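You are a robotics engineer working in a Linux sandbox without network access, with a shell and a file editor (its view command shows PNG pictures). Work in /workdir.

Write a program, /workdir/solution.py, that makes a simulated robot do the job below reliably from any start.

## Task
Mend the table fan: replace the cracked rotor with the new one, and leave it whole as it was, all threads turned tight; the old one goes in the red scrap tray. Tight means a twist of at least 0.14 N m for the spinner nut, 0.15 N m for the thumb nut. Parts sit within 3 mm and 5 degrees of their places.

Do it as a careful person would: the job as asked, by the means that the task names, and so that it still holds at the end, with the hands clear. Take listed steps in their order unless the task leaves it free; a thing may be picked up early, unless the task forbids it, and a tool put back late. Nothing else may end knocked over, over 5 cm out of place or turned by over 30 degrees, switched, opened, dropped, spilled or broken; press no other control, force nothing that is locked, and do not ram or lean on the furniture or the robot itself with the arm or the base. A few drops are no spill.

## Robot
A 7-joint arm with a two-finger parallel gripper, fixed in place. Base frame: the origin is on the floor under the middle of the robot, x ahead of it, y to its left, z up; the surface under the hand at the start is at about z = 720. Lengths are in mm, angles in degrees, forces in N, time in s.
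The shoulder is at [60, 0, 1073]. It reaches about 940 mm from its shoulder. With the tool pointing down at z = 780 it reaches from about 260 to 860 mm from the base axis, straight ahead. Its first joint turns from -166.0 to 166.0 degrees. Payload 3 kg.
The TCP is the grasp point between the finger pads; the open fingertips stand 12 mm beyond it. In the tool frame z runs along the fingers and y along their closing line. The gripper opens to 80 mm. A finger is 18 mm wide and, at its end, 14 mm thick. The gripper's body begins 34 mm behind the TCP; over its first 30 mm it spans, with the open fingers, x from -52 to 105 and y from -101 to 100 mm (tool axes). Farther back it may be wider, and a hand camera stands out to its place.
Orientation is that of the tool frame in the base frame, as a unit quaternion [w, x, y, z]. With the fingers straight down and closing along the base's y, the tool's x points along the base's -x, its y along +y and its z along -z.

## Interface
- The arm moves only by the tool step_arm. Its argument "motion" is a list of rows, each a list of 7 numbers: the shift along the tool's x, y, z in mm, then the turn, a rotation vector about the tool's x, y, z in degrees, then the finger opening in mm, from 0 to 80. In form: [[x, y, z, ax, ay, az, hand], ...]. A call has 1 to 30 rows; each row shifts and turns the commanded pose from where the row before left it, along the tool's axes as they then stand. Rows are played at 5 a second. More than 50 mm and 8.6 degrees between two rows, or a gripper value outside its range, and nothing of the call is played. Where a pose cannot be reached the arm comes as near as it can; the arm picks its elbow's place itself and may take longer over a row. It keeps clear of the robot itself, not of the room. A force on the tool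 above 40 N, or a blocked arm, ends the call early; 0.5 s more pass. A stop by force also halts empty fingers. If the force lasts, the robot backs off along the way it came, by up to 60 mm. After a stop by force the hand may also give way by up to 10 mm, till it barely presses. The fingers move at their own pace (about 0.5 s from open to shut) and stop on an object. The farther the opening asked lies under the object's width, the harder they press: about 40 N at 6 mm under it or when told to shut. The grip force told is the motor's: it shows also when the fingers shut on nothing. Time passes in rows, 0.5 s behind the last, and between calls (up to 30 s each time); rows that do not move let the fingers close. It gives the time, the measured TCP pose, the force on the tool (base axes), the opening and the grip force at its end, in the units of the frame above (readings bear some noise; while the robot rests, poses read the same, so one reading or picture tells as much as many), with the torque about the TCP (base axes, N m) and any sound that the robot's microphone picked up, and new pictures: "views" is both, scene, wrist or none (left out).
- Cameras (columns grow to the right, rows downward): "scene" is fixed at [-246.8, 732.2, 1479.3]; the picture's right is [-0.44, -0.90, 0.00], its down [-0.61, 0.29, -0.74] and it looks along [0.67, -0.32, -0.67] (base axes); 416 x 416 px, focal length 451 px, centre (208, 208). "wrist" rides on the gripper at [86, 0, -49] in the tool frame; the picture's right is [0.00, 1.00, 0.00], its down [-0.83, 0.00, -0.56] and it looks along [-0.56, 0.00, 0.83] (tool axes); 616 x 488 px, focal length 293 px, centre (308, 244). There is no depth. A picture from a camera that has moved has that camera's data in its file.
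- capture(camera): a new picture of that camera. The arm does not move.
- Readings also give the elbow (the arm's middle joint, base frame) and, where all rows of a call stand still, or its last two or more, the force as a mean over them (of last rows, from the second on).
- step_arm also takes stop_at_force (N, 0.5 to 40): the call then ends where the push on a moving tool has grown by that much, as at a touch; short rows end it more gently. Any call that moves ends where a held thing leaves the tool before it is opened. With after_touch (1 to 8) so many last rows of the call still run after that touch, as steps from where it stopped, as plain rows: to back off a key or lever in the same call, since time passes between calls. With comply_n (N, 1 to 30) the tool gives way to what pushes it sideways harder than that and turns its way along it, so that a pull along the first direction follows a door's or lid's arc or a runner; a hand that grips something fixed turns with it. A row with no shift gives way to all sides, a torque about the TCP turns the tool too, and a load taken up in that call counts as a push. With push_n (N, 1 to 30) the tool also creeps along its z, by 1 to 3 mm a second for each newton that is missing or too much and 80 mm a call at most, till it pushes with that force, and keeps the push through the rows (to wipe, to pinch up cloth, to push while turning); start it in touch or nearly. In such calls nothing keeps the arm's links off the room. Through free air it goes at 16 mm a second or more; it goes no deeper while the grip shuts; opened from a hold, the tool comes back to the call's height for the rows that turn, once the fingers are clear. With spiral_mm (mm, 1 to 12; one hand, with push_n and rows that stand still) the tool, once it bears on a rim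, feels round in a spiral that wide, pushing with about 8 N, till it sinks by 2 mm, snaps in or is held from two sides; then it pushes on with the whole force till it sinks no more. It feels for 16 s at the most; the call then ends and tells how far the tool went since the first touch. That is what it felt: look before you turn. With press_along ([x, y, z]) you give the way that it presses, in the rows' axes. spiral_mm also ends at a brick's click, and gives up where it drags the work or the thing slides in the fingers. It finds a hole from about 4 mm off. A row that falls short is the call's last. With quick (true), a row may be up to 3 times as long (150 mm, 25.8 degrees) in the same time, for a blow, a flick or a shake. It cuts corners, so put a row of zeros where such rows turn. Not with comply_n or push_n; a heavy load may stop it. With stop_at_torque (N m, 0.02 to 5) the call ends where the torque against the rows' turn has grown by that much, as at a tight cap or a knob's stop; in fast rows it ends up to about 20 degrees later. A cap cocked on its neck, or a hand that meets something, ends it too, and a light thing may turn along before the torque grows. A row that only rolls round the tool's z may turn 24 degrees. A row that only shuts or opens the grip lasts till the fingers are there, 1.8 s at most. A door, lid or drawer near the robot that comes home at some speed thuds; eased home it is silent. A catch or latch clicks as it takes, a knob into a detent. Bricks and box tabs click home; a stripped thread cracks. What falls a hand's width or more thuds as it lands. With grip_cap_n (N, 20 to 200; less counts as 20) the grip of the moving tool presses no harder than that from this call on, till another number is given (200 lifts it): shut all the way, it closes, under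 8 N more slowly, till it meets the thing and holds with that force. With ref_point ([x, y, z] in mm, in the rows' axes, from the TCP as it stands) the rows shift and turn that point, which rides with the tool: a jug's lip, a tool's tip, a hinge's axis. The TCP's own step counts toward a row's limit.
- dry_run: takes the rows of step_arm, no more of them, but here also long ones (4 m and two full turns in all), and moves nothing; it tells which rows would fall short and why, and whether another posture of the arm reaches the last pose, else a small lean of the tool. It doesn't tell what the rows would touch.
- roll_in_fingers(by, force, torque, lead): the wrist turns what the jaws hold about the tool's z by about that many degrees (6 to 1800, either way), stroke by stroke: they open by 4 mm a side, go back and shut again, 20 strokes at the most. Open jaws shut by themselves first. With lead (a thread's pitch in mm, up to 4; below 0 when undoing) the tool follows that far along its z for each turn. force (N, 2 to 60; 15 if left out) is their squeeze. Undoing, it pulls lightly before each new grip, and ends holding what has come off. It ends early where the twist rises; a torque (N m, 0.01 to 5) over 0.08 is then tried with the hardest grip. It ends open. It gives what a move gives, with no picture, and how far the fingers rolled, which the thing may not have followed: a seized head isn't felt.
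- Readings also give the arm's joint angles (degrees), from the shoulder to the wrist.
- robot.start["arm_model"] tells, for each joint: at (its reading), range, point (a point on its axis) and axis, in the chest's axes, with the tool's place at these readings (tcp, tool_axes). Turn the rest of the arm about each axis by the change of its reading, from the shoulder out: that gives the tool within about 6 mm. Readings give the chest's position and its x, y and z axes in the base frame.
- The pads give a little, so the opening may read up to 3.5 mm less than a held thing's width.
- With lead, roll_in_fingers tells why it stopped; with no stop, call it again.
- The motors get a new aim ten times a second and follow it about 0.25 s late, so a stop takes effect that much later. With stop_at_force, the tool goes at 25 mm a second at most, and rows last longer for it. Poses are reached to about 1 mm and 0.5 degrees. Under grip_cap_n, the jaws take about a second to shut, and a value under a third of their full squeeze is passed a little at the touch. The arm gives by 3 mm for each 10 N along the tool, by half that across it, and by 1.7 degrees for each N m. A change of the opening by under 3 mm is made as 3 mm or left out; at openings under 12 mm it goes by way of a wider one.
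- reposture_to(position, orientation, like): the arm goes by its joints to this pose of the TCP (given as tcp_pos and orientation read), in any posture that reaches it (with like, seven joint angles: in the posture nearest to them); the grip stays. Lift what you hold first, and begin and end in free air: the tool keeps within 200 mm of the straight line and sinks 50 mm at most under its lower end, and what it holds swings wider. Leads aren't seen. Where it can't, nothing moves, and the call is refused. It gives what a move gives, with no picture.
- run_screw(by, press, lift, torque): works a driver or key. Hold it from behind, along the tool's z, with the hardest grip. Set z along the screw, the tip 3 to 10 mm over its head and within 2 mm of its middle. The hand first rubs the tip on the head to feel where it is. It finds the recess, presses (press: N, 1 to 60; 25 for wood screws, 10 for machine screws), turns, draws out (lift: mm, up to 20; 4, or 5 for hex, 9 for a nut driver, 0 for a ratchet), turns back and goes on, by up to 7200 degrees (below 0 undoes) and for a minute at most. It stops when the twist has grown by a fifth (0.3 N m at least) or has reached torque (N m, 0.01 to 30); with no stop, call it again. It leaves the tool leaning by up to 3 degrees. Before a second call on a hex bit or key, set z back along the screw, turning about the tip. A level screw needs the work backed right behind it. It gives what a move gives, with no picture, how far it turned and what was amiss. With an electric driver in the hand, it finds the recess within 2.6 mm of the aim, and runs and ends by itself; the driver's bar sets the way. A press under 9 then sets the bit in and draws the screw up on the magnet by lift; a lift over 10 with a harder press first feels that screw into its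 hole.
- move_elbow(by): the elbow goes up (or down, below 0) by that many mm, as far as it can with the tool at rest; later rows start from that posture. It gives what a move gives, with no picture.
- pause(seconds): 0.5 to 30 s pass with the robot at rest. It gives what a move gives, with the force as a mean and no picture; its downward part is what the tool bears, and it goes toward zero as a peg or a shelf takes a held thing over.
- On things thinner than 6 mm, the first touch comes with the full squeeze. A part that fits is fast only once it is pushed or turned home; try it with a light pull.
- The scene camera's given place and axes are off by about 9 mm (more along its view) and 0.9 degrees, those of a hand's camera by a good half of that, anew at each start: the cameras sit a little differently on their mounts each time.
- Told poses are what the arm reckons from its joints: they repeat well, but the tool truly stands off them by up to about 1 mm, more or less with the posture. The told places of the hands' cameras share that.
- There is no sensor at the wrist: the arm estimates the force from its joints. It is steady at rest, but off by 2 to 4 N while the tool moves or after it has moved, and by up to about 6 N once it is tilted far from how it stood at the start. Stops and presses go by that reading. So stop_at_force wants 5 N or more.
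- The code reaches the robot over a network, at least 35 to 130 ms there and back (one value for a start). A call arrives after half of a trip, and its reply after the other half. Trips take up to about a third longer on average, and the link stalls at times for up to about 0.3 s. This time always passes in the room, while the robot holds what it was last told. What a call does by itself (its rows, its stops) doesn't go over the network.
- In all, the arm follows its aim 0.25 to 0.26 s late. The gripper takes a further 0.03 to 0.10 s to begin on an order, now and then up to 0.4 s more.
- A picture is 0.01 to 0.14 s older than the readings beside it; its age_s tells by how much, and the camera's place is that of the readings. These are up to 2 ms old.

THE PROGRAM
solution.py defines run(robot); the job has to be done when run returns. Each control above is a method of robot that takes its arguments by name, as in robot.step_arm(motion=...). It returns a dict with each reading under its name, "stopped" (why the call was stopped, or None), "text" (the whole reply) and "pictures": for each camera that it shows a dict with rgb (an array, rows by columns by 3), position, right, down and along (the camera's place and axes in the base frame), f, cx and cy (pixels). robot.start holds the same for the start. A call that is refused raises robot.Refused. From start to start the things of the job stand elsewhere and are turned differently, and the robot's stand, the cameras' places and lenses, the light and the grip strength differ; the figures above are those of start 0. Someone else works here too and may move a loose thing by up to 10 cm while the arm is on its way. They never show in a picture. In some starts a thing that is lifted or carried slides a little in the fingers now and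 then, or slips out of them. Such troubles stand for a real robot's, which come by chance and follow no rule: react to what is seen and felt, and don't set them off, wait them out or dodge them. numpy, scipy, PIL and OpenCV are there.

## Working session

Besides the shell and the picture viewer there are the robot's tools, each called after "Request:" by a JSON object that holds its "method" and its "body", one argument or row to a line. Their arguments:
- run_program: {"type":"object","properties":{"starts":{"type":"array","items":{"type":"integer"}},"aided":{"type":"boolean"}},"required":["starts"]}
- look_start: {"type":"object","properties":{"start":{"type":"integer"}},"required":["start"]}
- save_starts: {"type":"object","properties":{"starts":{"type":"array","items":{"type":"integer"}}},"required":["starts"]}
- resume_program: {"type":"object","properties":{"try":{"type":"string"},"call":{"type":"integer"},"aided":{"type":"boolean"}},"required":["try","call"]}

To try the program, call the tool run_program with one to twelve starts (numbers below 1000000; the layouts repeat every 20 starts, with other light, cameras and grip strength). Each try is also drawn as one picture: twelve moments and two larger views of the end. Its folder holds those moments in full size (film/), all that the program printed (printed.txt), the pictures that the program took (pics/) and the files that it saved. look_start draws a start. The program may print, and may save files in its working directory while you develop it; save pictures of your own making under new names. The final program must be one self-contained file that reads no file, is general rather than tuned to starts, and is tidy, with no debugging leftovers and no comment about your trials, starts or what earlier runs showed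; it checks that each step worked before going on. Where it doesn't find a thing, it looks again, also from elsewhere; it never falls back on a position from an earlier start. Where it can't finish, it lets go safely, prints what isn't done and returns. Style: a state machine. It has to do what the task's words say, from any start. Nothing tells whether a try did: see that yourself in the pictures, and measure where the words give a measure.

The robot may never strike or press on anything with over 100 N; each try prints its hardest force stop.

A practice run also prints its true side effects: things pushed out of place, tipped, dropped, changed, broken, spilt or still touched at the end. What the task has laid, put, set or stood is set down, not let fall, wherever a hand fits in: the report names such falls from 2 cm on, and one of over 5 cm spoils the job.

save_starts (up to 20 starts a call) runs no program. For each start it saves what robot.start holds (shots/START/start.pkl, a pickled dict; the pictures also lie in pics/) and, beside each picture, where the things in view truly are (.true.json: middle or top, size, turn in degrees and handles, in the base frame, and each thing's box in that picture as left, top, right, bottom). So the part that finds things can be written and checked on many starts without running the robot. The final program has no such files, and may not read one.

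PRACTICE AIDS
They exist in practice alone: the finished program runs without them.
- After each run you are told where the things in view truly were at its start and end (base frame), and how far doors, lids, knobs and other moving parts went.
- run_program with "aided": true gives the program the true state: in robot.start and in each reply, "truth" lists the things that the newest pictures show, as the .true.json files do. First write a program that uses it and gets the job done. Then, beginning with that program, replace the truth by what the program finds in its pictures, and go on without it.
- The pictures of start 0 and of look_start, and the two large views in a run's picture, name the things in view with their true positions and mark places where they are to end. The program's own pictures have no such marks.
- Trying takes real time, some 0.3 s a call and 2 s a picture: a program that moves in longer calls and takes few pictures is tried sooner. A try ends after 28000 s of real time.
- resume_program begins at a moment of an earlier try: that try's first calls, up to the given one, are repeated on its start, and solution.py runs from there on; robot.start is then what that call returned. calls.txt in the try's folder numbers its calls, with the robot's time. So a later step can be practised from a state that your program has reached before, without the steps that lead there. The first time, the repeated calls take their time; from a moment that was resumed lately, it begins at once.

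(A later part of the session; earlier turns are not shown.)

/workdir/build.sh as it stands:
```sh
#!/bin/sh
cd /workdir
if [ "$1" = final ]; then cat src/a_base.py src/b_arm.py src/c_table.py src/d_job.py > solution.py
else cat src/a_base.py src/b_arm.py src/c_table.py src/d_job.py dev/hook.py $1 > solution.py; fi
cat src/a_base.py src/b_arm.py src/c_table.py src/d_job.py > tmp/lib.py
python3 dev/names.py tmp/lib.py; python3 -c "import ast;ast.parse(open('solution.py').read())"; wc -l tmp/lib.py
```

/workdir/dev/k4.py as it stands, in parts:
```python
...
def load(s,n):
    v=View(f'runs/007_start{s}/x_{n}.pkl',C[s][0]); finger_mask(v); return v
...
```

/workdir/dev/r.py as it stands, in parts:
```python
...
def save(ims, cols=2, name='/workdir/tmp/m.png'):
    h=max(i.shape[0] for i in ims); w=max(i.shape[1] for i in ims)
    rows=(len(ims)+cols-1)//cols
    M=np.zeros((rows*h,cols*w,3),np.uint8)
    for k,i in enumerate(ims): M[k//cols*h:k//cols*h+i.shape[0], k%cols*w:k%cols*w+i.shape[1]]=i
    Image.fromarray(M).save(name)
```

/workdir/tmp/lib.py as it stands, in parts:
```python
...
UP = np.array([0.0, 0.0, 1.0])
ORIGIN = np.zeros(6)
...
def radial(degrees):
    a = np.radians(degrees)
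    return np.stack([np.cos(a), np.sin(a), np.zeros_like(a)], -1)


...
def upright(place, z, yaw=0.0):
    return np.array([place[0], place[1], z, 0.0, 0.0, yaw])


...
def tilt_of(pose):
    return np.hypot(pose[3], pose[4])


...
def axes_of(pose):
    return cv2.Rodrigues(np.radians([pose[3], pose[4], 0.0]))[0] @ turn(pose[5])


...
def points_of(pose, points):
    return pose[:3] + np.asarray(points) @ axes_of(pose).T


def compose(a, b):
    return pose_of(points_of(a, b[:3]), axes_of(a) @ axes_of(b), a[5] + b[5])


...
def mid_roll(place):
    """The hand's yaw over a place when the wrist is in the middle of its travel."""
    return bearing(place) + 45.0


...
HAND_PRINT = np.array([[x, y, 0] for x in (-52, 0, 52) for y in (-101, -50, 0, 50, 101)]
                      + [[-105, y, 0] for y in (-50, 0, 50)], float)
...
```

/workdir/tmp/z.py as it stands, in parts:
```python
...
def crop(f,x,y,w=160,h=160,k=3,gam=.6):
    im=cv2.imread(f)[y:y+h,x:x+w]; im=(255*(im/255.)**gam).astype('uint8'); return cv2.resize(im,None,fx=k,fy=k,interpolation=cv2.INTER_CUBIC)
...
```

```bash
cd /workdir; sed -n 441,864p src/d_job.py
```

```text
        if part.place is Place.HAND:
            return State.PUT_ON if goal is Place.FAN else State.SET_DOWN
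        if part.thread and part.place in (Place.FAN, Place.THREAD):
            return State.SCREW_ON if goal is Place.FAN else State.UNSCREW
        return State.PICK_UP

    def unscrew(self):
        """Undo a nut till it rises no more, the spinner up to its last stroke."""
        part, thread = self.part, self.part.thread
        if part.place is Place.FAN:
            self.wrench(part, -1)
        else:
            self.straddle(part, thread.travel + part.grip + 2, 0)
        rises = [self.rise_on_thread(part)]
        while len(rises) < 2 or not thread.travel - 1.5 < rises[-1] < rises[-2] + 0.3:
            if part is self.spinner and rises[-1] > thread.travel - 0.5:
                break
            if len(rises) > 4 and rises[-1] < rises[-5] + 0.8:
                part.place = Place.FAN if rises[-1] < 1 else Place.THREAD
                raise Trouble(f"the {part.name} does not come up")
            self.spin(part, -1, rises[-1])
            rises.append(self.rise_on_thread(part))
        part.place, part.pose = Place.LOOSE, self.seat(part, thread.travel)
        return State.PICK_UP

    def pick_up(self):
        part, arm = self.part, self.arm
        if part.place is Place.TABLE:
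            reach, lift = self.reach_onto_table, self.lift_from_table
        elif part.place is Place.ASKEW:
            reach, lift = self.reach_along_axis, self.lift_and_level
        else:
            reach, lift = self.reach_onto_thread if part.thread else self.reach_onto_fan, self.lift_off
        reach(part)
        self.close_on(part)
        guess = relative(arm.pose, part.pose) * [1, 0, 1, 1, 1, 1]
        spread = (0.8, 0.3, 0.5, 0, 0, 0) if part.thread else (3, 1, 3, 2, 2, 3)
        view = arm.look()
        pose, share = fit(view, part.look.outline, guess, spread, view.hand, (12, 6, 3, 2))
        self.held = pose if share > 0.45 else guess
        arm.carried_width, part.place = arm.width, Place.HAND
        lift(part)
        arm.rise(self.cruise_z)
        self.look()
        return State.CHOOSE

    def reach_onto_thread(self, part):
        """A free spinner may topple, so it is not let go after its last stroke."""
        thread = part.thread
        if part is self.spinner:
            self.straddle(part, thread.travel + part.grip, -thread.stroke / 2)
            self.arm.play(still(0) + roll(-thread.stroke, 0, -thread.lead), stop_at_torque=0.25)
            part.pose = self.seat(part, thread.travel + thread.lead)
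        else:
            self.straddle(part, thread.travel + part.grip, 0)
            part.pose = self.seat(part, thread.travel)

    def reach_onto_fan(self, part):
        view = self.hover(part, self.yaw_on_fan(part), part.width + 16)
        if part.place is Place.FAN:
            part.pose = self.seat(part)
        if part.look.period:
            found = find(view, part.look, part.pose, part.pose[2], 10, loose=3)
            if not found:
                raise Trouble(f"the {part.name} is not seen on the shaft")
            part.pose = found[0]
        if not self.arm.feel(upright(part.pose, part.pose[2] + part.grip, self.arm.pose[5]), 5, 10):
            raise Trouble(f"the fingers met something beside the {part.name}")
        self.follow(part)

    def reach_onto_table(self, part):
        def grip_pose(height):
            return leaning(upright(part.pose, part.pose[2] + height, yaw))

        arm = self.arm
        if part is self.grille:
            self.find_fan()     # the held grille will hide the studs
        self.mark_table(part)
        far = apart(part.pose, SHOULDER) > EASY_REACH + 25
        yaw = bearing(part.pose) if far else self.table.hand_yaw(part.pose, part.hand_yaw)
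        arm.rise(self.cruise_z)
        arm.opening = part.width + 18
        arm.travel(grip_pose(self.cruise_z - part.pose[2]), self.cruise_z)
        views = [self.follow(part)]
        arm.go(grip_pose(70))
        views.append(self.follow(part))
        if not arm.feel(grip_pose(part.grip), 5, 10):
            raise Trouble(f"the fingers met something beside the {part.name}")
        views.append(self.follow(part))
        part.pose, _ = fit(views, part.look.outline, part.pose, (3, 3, 1, 0, 0, 0), reaches=(3,))
        if apart(grip_pose(part.grip), arm.pose) > 1.2:
            arm.feel(grip_pose(part.grip), 5, 10)

    def reach_along_axis(self, part):
        def grip_pose(height, yaw):
            return compose(part.pose, upright(ORIGIN, height, yaw - part.pose[5]))

        def room(yaw):
            return self.table.room_round(grip_pose(part.grip, yaw))

        middle = mid_roll(part.pose)
        yaw = max(middle + np.arange(-140, 141, 20), key=lambda each: min(room(each), 25) - abs(each - middle) / 20)
        if room(yaw) <= 0:
            raise Trouble(f"the hand has no room at the {part.name}")
        self.arm.opening = part.width + 18
        self.arm.travel(upright(grip_pose(130, yaw), self.table_z + SEARCH_HEIGHT, yaw), 0)
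        part.place, views = Place.UNKNOWN, []
        for height in (130, 75, part.grip):
            self.ease_to(grip_pose(height, yaw))
            views.append(self.look())
            part.pose, share = fit(views, part.look.outline, part.pose, (3, 3, 3, 2, 2, 2))
            if share < 0.5:
                raise Trouble(f"the {part.name} is not seen where it was")
        self.ease_to(grip_pose(part.grip, yaw))

    def lift_and_level(self, part):
        """Lift a part that lay askew. It is to rest on the table before it goes on the fan."""
        arm = self.arm
        if not arm.feel(raised(arm.pose, 60), 5, 12):
            arm.grip(part.width + 18)
            part.place = Place.UNKNOWN
            raise Trouble(f"the {part.name} is caught on something")
        if self.errands[0][1] is Place.FAN:
            self.errands.insert(0, (part, Place.TABLE))
        arm.rise(self.cruise_z + part.radius * np.sin(np.radians(tilt_of(arm.pose))))
        arm.go(upright(arm.pose, arm.pose[2], arm.pose[5]))

    def lift_from_table(self, part):
        """Draw a part out from under the fan's lugs, if it lies that near."""
        lacking = FAN_RADIUS + part.radius + 5 - apart(part.pose, self.fan)
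        if lacking > 0:
            away = lacking * unit((part.pose - self.fan)[:2])
            self.arm.feel(self.arm.pose + np.r_[away, 35, 0, 0, 0], 5, 10)

    def lift_off(self, part):
        """Lift a part off its stud or shaft; put it back if the fan would come along."""
        arm, start = self.arm, self.arm.pose
        free = arm.feel(raised(start, 5), 1.5, 7)
        if free and part.thread:
            outline = grille_outline if part in self.nuts else housing_outline
            fan, share = fit(arm.look(), outline, self.fan, (4, 4, 5, 2, 2, 2), reaches=(12, 6, 3, 2))
            free = share > 0.55 and compose(fan, part.seat)[2] < self.seat(part, 2.5)[2]
        if free and arm.feel(raised(start, part.entry + 6), 5, 10):
            return
        arm.feel(start)
        arm.grip(part.width + 8)
        part.place = Place.THREAD if part.thread else Place.FAN
        raise Trouble(f"the {part.name} does not come off")

    def set_down(self):
        """Stand the held part on the table or in the tray."""
        (part, goal), arm = self.errands[0], self.arm
        spot, yaw = self.spot_in_tray() if goal is Place.TRAY else self.spot_on_table(part)
        arm.travel(self.hand_for(raised(spot, self.cruise_z + self.held[2] - spot[2]), yaw), self.cruise_z)
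        arm.go(self.hand_for(raised(spot, 55), yaw))
        view = self.look()
        if goal is Place.TRAY and fit(view, tray_outline, self.tray, (2, 2, 0.5, 0, 0, 1))[1] < 0.6:
            self.tray_lost = True
            raise Trouble("the tray is not seen where it was")
        arm.feel(self.hand_for(raised(spot, 7), yaw), 5, 8)
        for _ in range(2):
            arm.feel(self.hand_for(raised(spot, -5), yaw), 1.5)
            self.look()
            pose = compose(arm.pose, self.held)
            if pose[2] < spot[2] + 3 + part.radius * np.radians(tilt_of(spot)):
                break
        else:
            self.blocked.append((spot, 20))
            raise Trouble(f"the {part.name} met something on its way down")
        arm.grip(part.width + 14)
        part.place, part.hand_yaw = goal, yaw
        part.pose = upright(pose, spot[2], pose[5])
        arm.rise(spot[2] + 90)
        self.follow(part)
        return State.CHOOSE

    def spot_on_table(self, part):
        discs = self.mark_table(part)
        if part in self.nuts and self.grille.place is Place.FAN:
            kept_free = self.table.spot(self.grille.radius, self.fan), self.grille.radius
            self.table.mark(self.fan, self.tray, discs + [kept_free])
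        spot = upright(self.table.spot(part.radius, self.seat(part)), self.table_z)
        low_print = points_of(self.held, EYELET_PRINT) if part is self.grille else FINGER_PRINT
        return spot, self.table.hand_yaw(spot, self.arm.pose[5], low_print)

    def spot_in_tray(self):
        inward = np.clip(apart(self.tray, SHOULDER) - EASY_REACH, 0, 8) * radial(bearing(self.tray))
        spot = upright(self.tray[:3] - inward, self.table_z + TRAY_FLOOR)
        self.table.mark(self.fan, self.tray, [])
        return leaning(spot), self.table.hand_yaw(spot, bearing(spot))

    def put_on(self):
        """Lower the held part over its studs or shaft."""
        def aim(rise):
            turned = part.thread.stroke / 2 if part.thread else 0
            return self.hand_for(self.seat(part, rise), self.yaw_on_fan(part) + turned)

        def gap():
            self.look()
            return compose(arm.pose, self.held)[2] - self.seat(part, rest)[2]

        def start_over(reason):
            self.errands.insert(0, (part, Place.TABLE))
            raise Trouble(f"the {part.name} {reason}")

        part, arm = self.part, self.arm
        rest = part.thread.travel if part.thread else 0
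        high = self.cruise_z + self.held[2] - self.seat(part)[2]
        arm.travel(aim(high), self.cruise_z)
        view = self.follow_fan()
        if tilt_of(self.held) > 5:
            start_over("sits askew in the fingers")
        if part in self.nuts:
            self.find_stud(part, view)
        arm.travel(aim(high), self.cruise_z)
        above = part.entry + (12 if part is self.grille else 6)
        if not arm.feel(aim(above), 5, 8):
            raise Trouble(f"the {part.name} met something over the fan")
        for _ in range(6):
            (self.look if part in self.nuts else self.follow_fan)()
            off = aim(above) - arm.pose
            if np.hypot(*off[:2]) < 0.35 and (part is not self.grille or abs(off[5]) < 0.2):
                break
            arm.feel(aim(above))
        arm.feel(aim(rest - 2), 1.5 if part.thread else 2, 6)
        if gap() > 1.3:
            arm.feel(aim(rest - 2), 1.5, 6)
            if gap() > 1.3:
                arm.play(still(0) * 2, push_n=6, spiral_mm=3)
                arm.feel(raised(arm.pose, -2 - max(gap(), 0)), 2, 6)
                if gap() > 1.5:
                    start_over("does not go down")
        if part.thread:
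            return State.SCREW_ON
        arm.grip(part.width + 16)
        part.place, part.pose = Place.UNKNOWN, compose(arm.pose, self.held)
        arm.rise(self.cruise_z)
        if not self.locate_on_fan(part) or part.place is not Place.FAN:
            start_over("is not in its seat")
        return State.CHOOSE

    def screw_on(self):
        part, thread = self.part, self.part.thread
        if part.place is not Place.HAND:
            self.straddle(part, thread.travel + part.grip + 2, thread.stroke / 2)
        rises = [thread.travel if part.place is Place.HAND else self.rise_on_thread(part)]
        while True:
            free = self.spin(part, 1, rises[-1])
            rises.append(self.rise_on_thread(part))
            if rises[-1] < (0.4 if free else 1.2) or max(rises[-3:]) < 1.2:
                return State.TIGHTEN
            if len(rises) > 5 and rises[-1] > rises[-6] - 0.8:
                part.place = Place.LOOSE if rises[-1] > thread.travel - 1 else Place.THREAD
                raise Trouble(f"the {part.name} does not go down its thread")

    def tighten(self):
        """Wrench a part till two of three strokes show its twist, with a margin for the reading's noise."""
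        part, twists = self.part, []
        for _ in range(20):
            twists.append(self.wrench(part, 1))
            seated = self.rise_on_thread(part) < 1.5
            if seated and sum(twist > part.thread.tight + 0.1 for twist in twists[-3:]) > 1:
                print(f"A {part.name} is in its seat, turned tight with {sorted(twists[-3:])[-2]:.2f} N m.")
                part.place = Place.FAN
                return State.CHOOSE
        raise Trouble(f"the {part.name} does not come tight")

    def back_off(self):
        """Let go of what is not carried, and go up."""
        arm = self.arm
        if not arm.carried_width and arm.opening < arm.width + 2 and self.errands:
            arm.grip(self.part.width + 8)
        if arm.pose[2] < self.cruise_z - 3:
            arm.feel(raised(arm.pose, min(25, self.cruise_z - arm.pose[2])), 5, 15)
            arm.rise(self.cruise_z)
        return State.CHOOSE

    def find_fan(self):
        look = GRILLE_LOOK if self.grille.place is Place.FAN else HOUSING_LOOK
        fan = self.seek(look, self.fan, self.rim_z, 130)
        self.fan, self.fan_lost = np.r_[fan[:5], nearest(fan[5], self.fan[5], 120)], False
        return State.CHOOSE

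    def find_tray(self):
        self.tray, self.tray_lost = self.seek(TRAY_LOOK, self.tray, self.table_z, 130), False
        return State.CHOOSE

    def locate_on_fan(self, part):
        """Look whether a part lies on or over its seat, and note how."""
        view, seat = self.follow_fan(), self.seat(part)
        if part.thread:
            spread, tries = (1, 1, 3, 0, 0, 0), [raised(seat, rise) for rise in (0, 3, 6)]
            fits = [fit(view, part.look.outline, pose, spread) for pose in tries]
        else:
            tries = [rough for rise in (0, part.entry) for rough in scan(view, part.look, seat, seat[2] + rise, 10)[:1]]
            fits = [refine(view, part.look, rough, loose=8) for rough in tries]
            fits.append(fit(view, part.look.outline, np.r_[seat[:5], part.pose[5]], (2, 2, 4, 2, 2, 2)))
        pose, share = best(fits)
        if share < 0.6 or apart(pose, seat) > 12:
            return False
        seated = (apart(pose, seat) < 2.5 and abs(pose[2] - seat[2]) < 1.8 and tilt_of(pose) < 1.5
                  and (part is not self.grille or abs(wrap(pose[5] - seat[5], 120)) < 3))
        part.pose = pose
        part.place = Place.THREAD if part.thread else Place.FAN if seated else Place.LOOSE
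        return True

    def search(self):
        """Look for a part that is not where it was: over its seat, then all over the table."""
        part = self.part
        self.arm.opening = 60.0
        if apart(part.pose, self.seat(part)) < 40:
            z = self.cruise_z + (0 if part.thread else 30)
            self.arm.travel(upright(self.seat(part), z, self.yaw_on_fan(part)), z)
            if self.locate_on_fan(part):
                return State.CHOOSE
        self.mark_table(part)
        locate = self.locate_small if part.thread else self.locate_wide
        if not any(locate(part, near) for near in self.table.lookouts(part.pose)):
            raise Trouble(f"the {part.name} is not in sight")
        return State.CHOOSE

    def views_from_aside(self, pose):
        return [self.look_down_on(pose[:3] + aside * radial(bearing(pose) + 90), self.table_z + SEARCH_HEIGHT)
                for aside in (90, -90, 0)]

    def locate_small(self, part, near):
        """Look for a nut round a place. A find has to keep its place when it is seen from aside."""
        view = self.look_down_on(near, self.table_z + SEARCH_HEIGHT)
        view.mask(self.fan, FAN_HULL)
        for rough in filter(self.table.vacant, scan(view, part.look, near, self.table_z, 180)):
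            pose, share = refine(view, part.look, rough)
            if share > 0.75:
                again = [refine(other, part.look, pose) for other in self.views_from_aside(pose)]
                if sum(share > 0.65 and apart(seen, pose) < 4 for seen, share in again) > 1:
                    part.place, part.pose = Place.ASTRAY, pose
                    return True
        return False

    def locate_wide(self, part, near):
        """Look for the grille or a rotor round a place, and note how it lies."""
        view, look = self.look_down_on(near, self.table_z + SEARCH_HEIGHT), part.look
        roughs = scan(view, look, near, self.table_z, 180) + scan_askew(view, look, near, self.table_z, 150)
        fits = [refine(view, look, rough, loose=30) for rough in roughs]
        poses = [pose for pose, share in fits if share > 0.55 and right_colour(view, look, pose)]
        if not poses:
            return False
        pose = max(poses, key=lambda each: evidence(view, look.outline, each))
        pose, share = fit([view] + self.views_from_aside(pose), look.outline, pose, (5, 5, 8, 4, 4, 3))
        if share < 0.6:
            return False
        pose[5] = nearest(pose[5], part.pose[5], look.period or 120)
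        floor = self.table_z + TRAY_FLOOR * (abs(relative(self.tray, pose)[:2]).max() < TRAY_SIDE / 2)
        level = tilt_of(pose) < 0.8 and abs(pose[2] - floor) < 2.5
        part.place, part.pose = (Place.TABLE, upright(pose, floor, pose[5])) if level else (Place.ASKEW, pose)
        return True

    def rescue(self):
        """Bring a stray nut to an open spot, out from beside the fan, or a quarter turn nearer to upright."""
        part, arm = self.part, self.arm
        self.mark_table(part)
        arm.opening = part.width + 18
        lean = np.interp(apart(part.pose, self.fan) - FAN_RADIUS, (5, 60), (LEANS[0], 0))
        tilt = 0 if lean else self.examine(part)
        if not lean and not tilt:
            part.place = Place.TABLE
            return State.CHOOSE
        part.rescues += 1
        if part.rescues > MOST_SETBACKS:
            raise Trouble(f"the {part.name} does not come to stand free and upright")
        if lean:
            yaw = nearest(heading(self.fan - part.pose), mid_roll(part.pose), 360)
        elif tilt < 180:
            yaw = self.table.roomier_yaw(part.pose, part.pose[5])
        else:
            yaw = arm.pose[5]
        leans = LEANS if abs(wrap(yaw - part.pose[5])) < 90 else LEANS[::-1]
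        spot = upright(self.table.spot(95, self.fan, to_lean=True), self.table_z)
        part.place = Place.UNKNOWN
        self.stoop(self.stooped(part.pose, yaw, lean))
        self.close_on(part, 14 if lean else 3.5)
        self.straighten()
        self.stoop(self.stooped(spot, self.table.roomier_yaw(spot, bearing(spot) + 90, LEAN_PRINT), lean))
        part.pose = spot
        arm.grip(part.width + 12)
        if tilt:
            self.tip_up(part, leans)
        self.straighten()
        return State.SEARCH

    def inspect(self):
        """A last look at the closed fan, with the hand clear of it."""
        self.arm.rise(self.cruise_z)
        self.arm.opening = 80.0
        self.arm.travel(upright(self.fan, self.rim_z + 170, bearing(self.fan)), self.cruise_z)
        if support(self.follow_fan(), seated_nuts_outline, self.fan) < 0.4:
            raise Trouble("the thumb nuts are not seen in their seats")
        print("The fan has its new rotor and is closed tight; the cracked rotor lies in the tray.")
        return State.DONE

    def give_up(self):
        """Set down what is held, leave the hand clear, and tell what is left."""
        reason, left = self.trouble, list(self.errands)
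        for step in (self.back_off, self.put_aside, self.let_go, self.back_off):
            with suppress(Trouble, self.arm.robot.Refused):
                step()
        print(f"Stopped, because {reason}. Not done:")
        for part, goal in left:
            print(f"- the {part.name} is still to go to the {goal.name.lower()}")
        return State.DONE

    def put_aside(self):
        if self.arm.carried_width:
            self.errands[0] = self.part, Place.TABLE
            self.set_down()

    def let_go(self):
        """Lower what is still held till it bears on something, and open."""
        if self.arm.carried_width:
            self.arm.feel(raised(self.arm.pose, self.table_z + FINGER_TIP - self.arm.pose[2]), 2, 8)
            self.arm.grip(self.part.width + 14)


def run(robot):
    Job(robot).run()
```

```bash
cd /workdir; ./build.sh final; rm -rf src_019; cp -r src src_019; ls dev; cat dev/sub.py; cat dev/drop4.py; cat dev/hook.py
```

```text
longest line 120
1710 tmp/lib.py
a0.py
a1.py
a2.py
a3.py
a4.py
ba.py
drift.py
drop.py
drop2.py
drop3.py
drop3n.py
drop3s.py
drop4.py
e1.py
e2.py
e3.py
e4.py
e5.py
e6.py
f.py
g1.py
g2.py
g3.py
geo.py
hook.py
k1.py
k2.py
k3.py
k4.py
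k5.py
k6.py
m1.py
m2.py
m3.py
mock.py
mont.py
names.py
q1.py
q10.py
q11.py
q12.py
q13.py
q14.py
q2.py
q3.py
q4.py
q5.py
q6.py
q7.py
q8.py
q9.py
r.py
rep.sh
s1.py
sub.py
t1.py
t2.py
t3.py
t4.py
u1.py
u2.py
u3.py
u4.py
u5.py
u6.py
u7.py
v0.py
w1.py
w2.py
w3.py
w4.py
w5.py
w6.py
w7.py
w8.py
w9.py
x1.py
x2.py
xlib.py
y1.py
y2.py
z1.py
z2.py
def sub(path, pairs):
    s=open(path).read()
    for a,b in pairs:
        assert s.count(a)==1,(s.count(a),a)
        s=s.replace(a,b)
    open(path,'w').write(s)

# ---- fault injection (practice only): let go of wide parts somewhere on their way
import os as _os, re as _re
_S = int((_re.findall(r'start(\d+)', _os.getcwd()) or [np.random.default_rng().integers(999)])[-1])
_rng = np.random.default_rng(_S)
_TODO = [('grille', 'TABLE'), ('cracked rotor', 'TRAY'), ('new rotor', 'FAN'), ('grille', 'FAN')][(0, 0, 1, 1, 2)[_S % 5]:]
_LEFT = [None]
_play2 = Arm.play
def _where(J):
    T = [t for t in J.arm.reply.get('truth') or [] if t['name'] == _NAMES.get(J.part.name, J.part.name)]
    return [(np.round(t['centre']).tolist(), 'tilt', t['tilt'], 'fan', round(apart(t['centre'], J.fan)), 'tray', round(apart(t['centre'], J.tray))) for t in T]
def _dplay(self, rows, **kw):
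    J = _J[0]
    if not (self.carried_width and _TODO and J.errands and (J.part.name, J.errands[0][1].name) == _TODO[0]):
        return _play2(self, rows, **kw)
    if _LEFT[0] is None: _LEFT[0] = _rng.uniform(30, 520)
    rows = np.array(rows, float); way = np.cumsum(np.linalg.norm(rows[:, :3], axis=1))
    if way[-1] < _LEFT[0]:
        _LEFT[0] -= way[-1]; return _play2(self, rows, **kw)
    k = int(np.argmax(way >= _LEFT[0]))
    _play2(self, rows[:k + 1], **kw)
    _TODO.pop(0); _LEFT[0] = None
    self.grip(J.part.width + 8); self.grip(J.part.width + 8); self.grip(0); self.look()
    print('INJECT', J.part.name, J.errands[0][1].name, f"#{_N[0]} z{self.pose[2]:.0f} off fan {apart(self.pose, J.fan):.0f}", _where(J))
    J.setbacks = 0
    raise Slipped('injected')
Arm.play = _dplay
_search = Job.search
def _psearch(self):
    s = _search(self); print("   found", self.part.place.name, self.part.pose); return s
Job.search = _psearch
_choose = Job.choose
def _pchoose(self):
    s = _choose(self)
    return State.DONE if self.errands and self.part in self.nuts and self.errands[0][1] is Place.FAN else s
Job.choose = _pchoose
MOST_SETBACKS = 3
_give_up = Job.give_up
def _quiet(self):
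    import io, contextlib
    with contextlib.redirect_stdout(io.StringIO()): s = _give_up(self)
    print('GAVE UP'); return s
Job.give_up = _quiet
_look_outs = Table.lookouts
Table.lookouts = lambda self, place: _look_outs(self, place)[:7]


# ---- dev hook
import pickle as _pk, time as _time, traceback as _tb
np.set_printoptions(suppress=True, precision=1, linewidth=250, floatmode='fixed')
_L = open('log.txt', 'w'); _T0 = _time.time(); _J = [None]; _N = [0]; _PIC = [0]
def _log(*a): print(*a, file=_L, flush=True)
_NAMES = {'grille': 'front grille'}
def _truth(reply, name, near):
    T = [t for t in reply.get('truth') or [] if t['name'] == _NAMES.get(name, name)]
    if not T: return ''
    t = min(T, key=lambda t: apart(t['centre'], near)); c = t.get('handles', [t['centre']])[0]
    return f"T({c[0]:.0f} {c[1]:.0f} b{t['foot_top_z'][0]:.0f} y{t['yaw']:.0f} t{t['tilt']})"
_play = Arm.play
def _hplay(self, rows, **kw):
    try: return _play(self, rows, **kw)
    finally:
        r = getattr(self, 'reply', None); J = _J[0]; _N[0] += (len(rows) + 29) // 30
        if r is not None:
            tr = _truth(r, J.part.name, self.pose) if J.errands else ''
            snd = [l for l in r['text'].split('\n') if 'sound' in l or 'heard' in l]
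            if 'views' in kw:
                _PIC[0] += 1
                _pk.dump(dict(pic={k: v for k, v in r['pictures']['wrist'].items() if k != 'rgb'}, hand=self.pose, width=self.width, mount=self.mount, truth=r.get('truth'), fan=J.fan, held=J.held if self.carried_width else None), open(f'v{_PIC[0]:03d}.pkl', 'wb'))
            _log(f"  #{_N[0]} {r['time_s']:.0f}s", f"LOOK{_PIC[0]}" if 'views' in kw else f"{len(rows)}r{'/'.join(k.split('_')[-1][0] for k in kw)}", self.pose, 'F', np.array(r['wrist_force']), f"Tz{self.twist} w{self.width} ff{r['finger_force']}", tr, ('STOP ' + self.stopped[:75]) if self.stopped else '', *snd)
Arm.play = _hplay
_fit = fit
def fit(view, outline, guess, spread, frame=ORIGIN, reaches=(8, 4, 2)):
    import sys
    p, q = _fit(view, outline, guess, spread, frame, reaches); f = sys._getframe(1)
    while f.f_code.co_name.startswith('<') or f.f_code.co_name == 'best': f = f.f_back
    if f.f_code.co_name not in ('refine', 'calibrate_on', 'attitude'): _log(f"      fit {f.f_code.co_name} {getattr(outline, '__name__', '')[:-8]}", p, f"{q:.2f}")
    return p, q
_find = find
def find(view, look, *a, **k):
    r = _find(view, look, *a, **k); _log('      find', look.cue, [(p, round(float(support(view, look.outline, p)), 2)) for p in r[:3]]); return r
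_att = attitude
def attitude(view, look, place):
    r = _att(view, look, place); _log('      attitude', r[0], f'{r[1]:.2f}', r[2]); return r
def _wrap(name):
    f = getattr(Job, name)
    def g(self, *a, **k):
        _J[0] = self
        if name.upper() in State.__members__: _log(f"{name.upper()} #{_N[0]} rt{_time.time() - _T0:.0f}", *((self.part.name, self.part.place.name, '>', self.errands[0][1].name) if self.errands else ()))
        try: r = f(self, *a, **k)
        except Trouble as e:
            if name.upper() in State.__members__: _log(f"!! {name}: {type(e).__name__} {e}")
            raise
        except Exception: _log('!! ' + _tb.format_exc()); raise
        if name in ('wrench', 'rise_on_thread'): _log(f"    = {name} {r:.2f}")
        if name == 'calibrate_on': _log('    = mount', self.arm.mount, self.fan)
        return r
    setattr(Job, name, g)
for _n in [s.name.lower() for s in State if s is not State.DONE] + ['wrench', 'rise_on_thread', 'calibrate_on']: _wrap(_n)
MOST_SETBACKS = 4
```

```bash
cd /workdir; for s in 2 10 11 14 16 0 13 5; do echo "== $s"; ls runs/019_start$s | head; grep -v '^\s*$' runs/019_start$s/printed.txt | head -20; done
```

```text
== 2
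calls.txt
film.png
log.txt
printed.txt
solution.py
v001.pkl
v002.pkl
v003.pkl
v004.pkl
v005.pkl
INJECT cracked rotor TRAY #254 z953 off fan 69 [([558.0, 435.0, 861.0], 'tilt', 36, 'fan', 55, 'tray', 253)]
Setback: injected.
   found ASKEW [559.2 423.7 844.8 -30.9 -17.1  15.3]
Setback: the hand has no room at the cracked rotor.
Setback: the hand has no room at the cracked rotor.
Setback: the hand has no room at the cracked rotor.
GAVE UP
== 10
calls.txt
film.png
log.txt
printed.txt
solution.py
v001.pkl
v002.pkl
v003.pkl
v004.pkl
v005.pkl
INJECT grille TABLE #187 z952 off fan 476 [([-11.0, 680.0, 740.0], 'tilt', 0, 'fan', 474, 'tray', 820)]
Setback: injected.
   found TABLE [-19.9 671.1 720.2   0.0   0.0  46.0]
INJECT cracked rotor TRAY #261 z951 off fan 35 [([410.0, 385.0, 873.0], 'tilt', 1, 'fan', 39, 'tray', 306)]
Setback: injected.
   found ASKEW [404.8 384.6 854.0   0.6   0.5  29.5]
INJECT new rotor FAN #311 z954 off fan 41 [([345.0, 404.0, 844.0], 'tilt', 28, 'fan', 32, 'tray', 371)]
Setback: injected.
   found ASKEW [340.7 413.6 828.3  20.0  19.2  41.9]
Setback: the hand has no room at the new rotor.
Setback: the hand has no room at the new rotor.
Setback: the hand has no room at the new rotor.
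GAVE UP
== 11
calls.txt
film.png
log.txt
printed.txt
solution.py
v001.pkl
v002.pkl
v003.pkl
v004.pkl
v005.pkl
INJECT grille TABLE #187 z953 off fan 42 [([272.0, 414.0, 867.0], 'tilt', 13, 'fan', 80, 'tray', 392)]
Setback: injected.
   found ASKEW [269.7 401.8 847.9  -5.0 -12.0  60.8]
Setback: the grille is caught on something.
   found ASKEW [268.9 401.1 848.6  -4.8 -11.7  60.7]
INJECT cracked rotor TRAY #306 z954 off fan 188 [([491.0, 321.0, 763.0], 'tilt', 14, 'fan', 161, 'tray', 156)]
Setback: injected.
   found ASKEW [489.1 318.0 744.6 -11.2  -8.6   0.7]
Setback: the hand has no room at the cracked rotor.
Setback: the hand has no room at the cracked rotor.
Setback: the hand has no room at the cracked rotor.
GAVE UP
== 14
calls.txt
film.png
log.txt
printed.txt
solution.py
v001.pkl
v002.pkl
v003.pkl
v004.pkl
v005.pkl
INJECT new rotor FAN #272 z953 off fan 84 [([320.0, 440.0, 863.0], 'tilt', 38, 'fan', 66, 'tray', 379)]
Setback: injected.
   found ASKEW [317.1 448.6 846.4  30.1  21.9  51.0]
Setback: the hand has no room at the new rotor.
Setback: the hand has no room at the new rotor.
Setback: the hand has no room at the new rotor.
GAVE UP
== 16
calls.txt
film.png
log.txt
printed.txt
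solution.py
v001.pkl
v002.pkl
v003.pkl
v004.pkl
v005.pkl
INJECT grille TABLE #187 z952 off fan 251 [([342.0, 569.0, 758.0], 'tilt', 9, 'fan', 247, 'tray', 547)]
Setback: injected.
   found ASKEW [334.7 563.9 736.7   8.6  -3.1  46.0]
INJECT cracked rotor TRAY #287 z953 off fan 162 [([727.0, 439.0, 755.0], 'tilt', 18, 'fan', 173, 'tray', 158)]
Setback: injected.
   found ASKEW [726.3 432.5 737.4 -14.4 -10.5 -31.8]
Setback: the hand has no room at the cracked rotor.
Setback: the hand has no room at the cracked rotor.
Setback: the hand has no room at the cracked rotor.
GAVE UP
== 0
calls.txt
film.png
log.txt
printed.txt
solution.py
v001.pkl
v002.pkl
v003.pkl
v004.pkl
v005.pkl
INJECT grille TABLE #185 z954 off fan 291 [([268.0, 602.0, 762.0], 'tilt', 11, 'fan', 269, 'tray', 570)]
Setback: injected.
   found ASKEW [260.8 598.3 740.8  10.0  -5.2  38.3]
INJECT cracked rotor TRAY #282 z952 off fan 68 [([527.0, 402.0, 861.0], 'tilt', 35, 'fan', 59, 'tray', 245)]
Setback: injected.
   found ASKEW [528.0 392.0 844.2 -30.4 -17.3  15.2]
INJECT new rotor FAN #329 z836 off fan 303 [([291.0, 687.0, 747.0], 'tilt', 10, 'fan', 312, 'tray', 614)]
Setback: injected.
   found ASKEW [290.2 687.5 728.5  -9.1   2.3  66.3]
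Setback: the new rotor met something on its way down.
Setback: the fan is not seen where it was.
A spinner nut is in its seat, turned tight with 0.38 N m.
INJECT grille FAN #498 z797 off fan 497 [([73.0, 715.0, 740.0], 'tilt', 0, 'fan', 493, 'tray', 793)]
Setback: injected.
   found TABLE [ 63.6 708.2 720.3   0.0   0.0  37.6]
== 13
calls.txt
film.png
log.txt
printed.txt
solution.py
v001.pkl
v002.pkl
v003.pkl
v004.pkl
v005.pkl
INJECT cracked rotor TRAY #252 z851 off fan 268 [([577.0, 153.0, 743.0], 'tilt', 0, 'fan', 273, 'tray', 5)]
Setback: injected.
   found TABLE [572.2 156.2 723.9   0.0   0.0 -37.4]
INJECT new rotor FAN #300 z953 off fan 44 [([396.0, 394.0, 854.0], 'tilt', 30, 'fan', 28, 'tray', 297)]
Setback: injected.
   found ASKEW [385.1 397.6 838.1  22.5  19.9  62.8]
A spinner nut is in its seat, turned tight with 0.30 N m.
INJECT grille FAN #441 z952 off fan 262 [([202.0, 499.0, 742.0], 'tilt', 1, 'fan', 246, 'tray', 506)]
Setback: injected.
   found ASKEW [193.8 489.1 722.3   0.1   1.1  49.9]
Setback: the grille is not seen where it was.
   found TABLE [197.4 593.8 719.9   0.0   0.0  48.0]
== 5
calls.txt
film.png
log.txt
printed.txt
solution.py
v001.pkl
v002.pkl
v003.pkl
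v004.pkl
v005.pkl
INJECT grille TABLE #188 z952 off fan 384 [([91.0, 656.0, 752.0], 'tilt', 6, 'fan', 388, 'tray', 722)]
Setback: injected.
   found ASKEW [ 84.9 648.1 732.8   2.6  -5.8  46.8]
Setback: the part has slipped out of the fingers.
   found FAN [413.1 439.6 808.7   0.4   0.1  34.1]
INJECT cracked rotor TRAY #297 z955 off fan 235 [([654.0, 285.0, 756.0], 'tilt', 17, 'fan', 286, 'tray', 51)]
Setback: injected.
   found ASKEW [645.2 289.6 740.7   6.3  15.3 -36.1]
INJECT new rotor FAN #348 z953 off fan 147 []
Setback: injected.
Setback: the new rotor is not in sight.
Setback: the new rotor is not in sight.
Setback: the new rotor is not in sight.
GAVE UP
```

```bash
cd /workdir; ls start0/pics shots | head -40; ls shots/0 shots/0/pics 2>/dev/null; python3 - <<'E'
from PIL import Image
a=Image.open('start0/pics/000_scene.png'); print(a.size)
a.resize((1000,1000),Image.LANCZOS).save('tmp/m.png')
E
for s in 2 10 11 14 16; do echo "== $s"; grep -n "follow_fan\|mount" runs/019_start$s/log.txt | tail -2; done
```

```text
shots:
0
1
10
11
12
13
14
15
16
17
18
19
2
3
4
5
6
7
8
9

start0/pics:
000_scene.json
000_scene.png
000_wrist.json
000_wrist.png
shots/0:
pics
start.pkl

shots/0/pics:
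000_scene.json
000_scene.png
000_scene.true.json
000_wrist.json
000_wrist.png
000_wrist.true.json
(416, 416)
== 2
504:      fit follow_fan housing [518.7 474.1 855.3   0.0  -0.0  46.6] 0.93
543:      fit follow_fan housing [519.1 473.6 855.5  -0.1  -0.0  46.6] 0.95
== 10
542:      fit follow_fan housing [376.2 405.4 855.3  -0.0   0.0  46.1] 0.99
571:      fit follow_fan housing [376.5 405.5 855.6   0.0   0.0  46.0] 0.76
== 11
580:      fit follow_fan housing [337.7 372.6 855.3  -0.0   0.0  47.2] 0.83
619:      fit follow_fan housing [338.0 372.2 855.4  -0.1   0.0  47.1] 0.97
== 14
494:      fit follow_fan housing [374.4 404.2 854.9  -0.0   0.0  46.4] 0.91
533:      fit follow_fan housing [374.8 403.8 855.1  -0.1  -0.1  46.5] 0.96
== 16
542:      fit follow_fan housing [553.6 441.7 854.8  -0.0   0.0  45.1] 0.94
583:      fit follow_fan housing [553.7 441.0 855.0  -0.0  -0.0  45.2] 1.00
```

View /workdir/tmp/m.png

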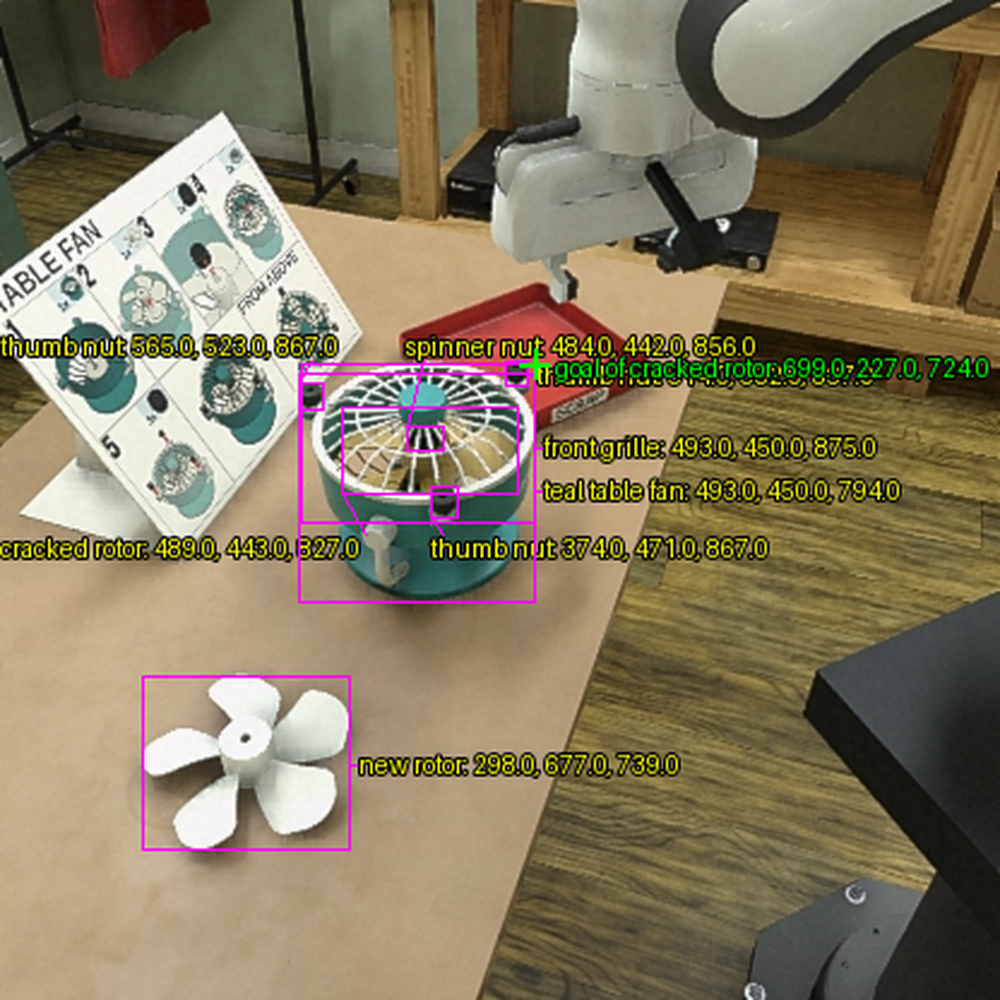

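```bash
cd /workdir; cat > dev/rm.py <<'E'
import sys; sys.path.insert(0,'tmp')
from lib import *
np.set_printoptions(suppress=True, precision=0, linewidth=200)
C={2:([559.2,423.7,844.8,-30.9,-17.1,15.3],[519.1,473.6,855.5,0,0,46.6]),
10:([340.7,413.6,828.3,20.0,19.2,41.9],[376.5,405.5,855.6,0,0,46]),
11:([489.1,318.0,744.6,-11.2,-8.6,0.7],[338,372.2,855.4,0,0,47]),
14:([317.1,448.6,846.4,30.1,21.9,51.0],[374.8,403.8,855.1,0,0,46.5]),
16:([726.3,432.5,737.4,-14.4,-10.5,-31.8],[553.7,441,855,0,0,45.2])}
ring=radial(np.arange(0,360,5.0))
for name,extra in (('pivot ring',[130*ring+UP*z for z in range(-135,-29,15)]),('housing only',[])):
  P=np.concatenate([104*ring+UP*z for z in range(-135,1,15)]+extra+[r*radial(np.array([0,120,240.])+a)+UP*z for r,a,z in ((114,0,11),(125,4,0),(125,-4,0))]+[UP[None]*2])
  print(name)
  for s,(p,f) in C.items():
    p=np.array(p);f=np.array(f); mid=mid_roll(p)
    for sw in (-15,0,15,30):
        res=[]
        for yaw in mid+np.arange(-150,151,10):
            h=compose(compose(p,upright(ORIGIN,38,yaw-p[5])),np.array([0,0,0,0,-sw,0.]))
            q=(points_of(f,P)-h[:3])@axes_of(h)
            d=np.max([abs(q[:,0]+26.5)-78.5,abs(q[:,1])-101,34-q[:,2]],0).min()
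            low=points_of(h,HAND_PRINT+34*UP)[:,2].min()-720-40
            res.append((min(d,low),yaw-mid,tilt_of(h)))
        print(s,sw,np.array(max(res)),end=' | ')
    print()
E
python3 dev/rm.py
```

```text
pivot ring
2 -15 [12. 20. 50.] | 2 0 [ 17. -10.  35.] | 2 15 [24. 30. 20.] | 2 30 [39. 30.  6.] | 
10 -15 [10. 20. 14.] | 10 0 [  10. -150.   28.] | 10 15 [  22. -150.   13.] | 10 30 [  27. -150.    3.] | 
11 -15 [ -39. -130.    1.] | 11 0 [-23.  70.  14.] | 11 15 [-12.  70.   6.] | 11 30 [-1. 70. 18.] | 
14 -15 [11. 20. 22.] | 14 0 [ 16. 150.  37.] | 14 15 [  21. -150.   23.] | 14 30 [  37. -150.    9.] | 
16 -15 [-35. -70.  17.] | 16 0 [-24.  90.  18.] | 16 15 [-12. 110.  17.] | 16 30 [ -1. 100.  23.] | 
housing only
2 -15 [12. 20. 50.] | 2 0 [ 17. -10.  35.] | 2 15 [24. 30. 20.] | 2 30 [39. 30.  6.] | 
10 -15 [10. 20. 14.] | 10 0 [  10. -150.   28.] | 10 15 [  22. -150.   13.] | 10 30 [  27. -150.    3.] | 
11 -15 [ -39. -130.    1.] | 11 0 [-19.  80.  14.] | 11 15 [-1. 80.  8.] | 11 30 [ 8. 90. 22.] | 
14 -15 [11. 20. 22.] | 14 0 [ 16. 150.  37.] | 14 15 [  21. -150.   23.] | 14 30 [  37. -150.    9.] | 
16 -15 [-31. 100.  29.] | 16 0 [ -7. 110.  18.] | 16 15 [ 13. 110.  17.] | 16 30 [ 6. 80. 17.] | 
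```

```bash
cd /workdir; python3 - <<'E'
import json
for s in (0,11,16):
    t=json.load(open(f'shots/{s}/pics/000_scene.true.json'))
    T=t if isinstance(t,list) else t.get('things',t)
    for x in T:
        if 'fan' in x['name']: print(x)
E
python3 - <<'E'
from PIL import Image
ims=[Image.open(f'/workdir/shots/{s}/pics/000_wrist.png') for s in (0,11)]
sc=[Image.open(f'/workdir/shots/{s}/pics/000_scene.png').crop((90,60,330,300)).resize((616,616),Image.LANCZOS) for s in (0,11)]
W=Image.new('RGB',(1232,488+616))
for i in range(2): W.paste(ims[i],(616*i,0)); W.paste(sc[i],(616*i,488))
W.save('/workdir/tmp/m.png')
E
```

```text
{'name': 'fan scrap', 'top': [699.0, 227.0, 724.0], 'size': [214.0, 214.0], 'yaw': -81.0}
{'name': 'teal table fan', 'centre': [493.0, 450.0, 794.0], 'size': [238.0, 226.0, 148.0], 'yaw': -45.0, 'tilt': 0, 'foot_top_z': [720.0, 868.0], 'box': [124, 155, 222, 250]}
{'name': 'fan scrap', 'top': [620.0, 232.0, 724.0], 'size': [214.0, 214.0], 'yaw': -53.0}
{'name': 'teal table fan', 'centre': [351.0, 380.0, 794.0], 'size': [238.0, 226.0, 148.0], 'yaw': -45.0, 'tilt': 0, 'foot_top_z': [720.0, 868.0], 'box': [171, 170, 263, 258]}
{'name': 'fan scrap', 'top': [828.0, 319.0, 724.0], 'size': [214.0, 214.0], 'yaw': -38.0}
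{'name': 'teal table fan', 'centre': [564.0, 450.0, 794.0], 'size': [238.0, 226.0, 148.0], 'yaw': -45.0, 'tilt': 0, 'foot_top_z': [720.0, 868.0], 'box': [178, 158, 290, 264]}
```

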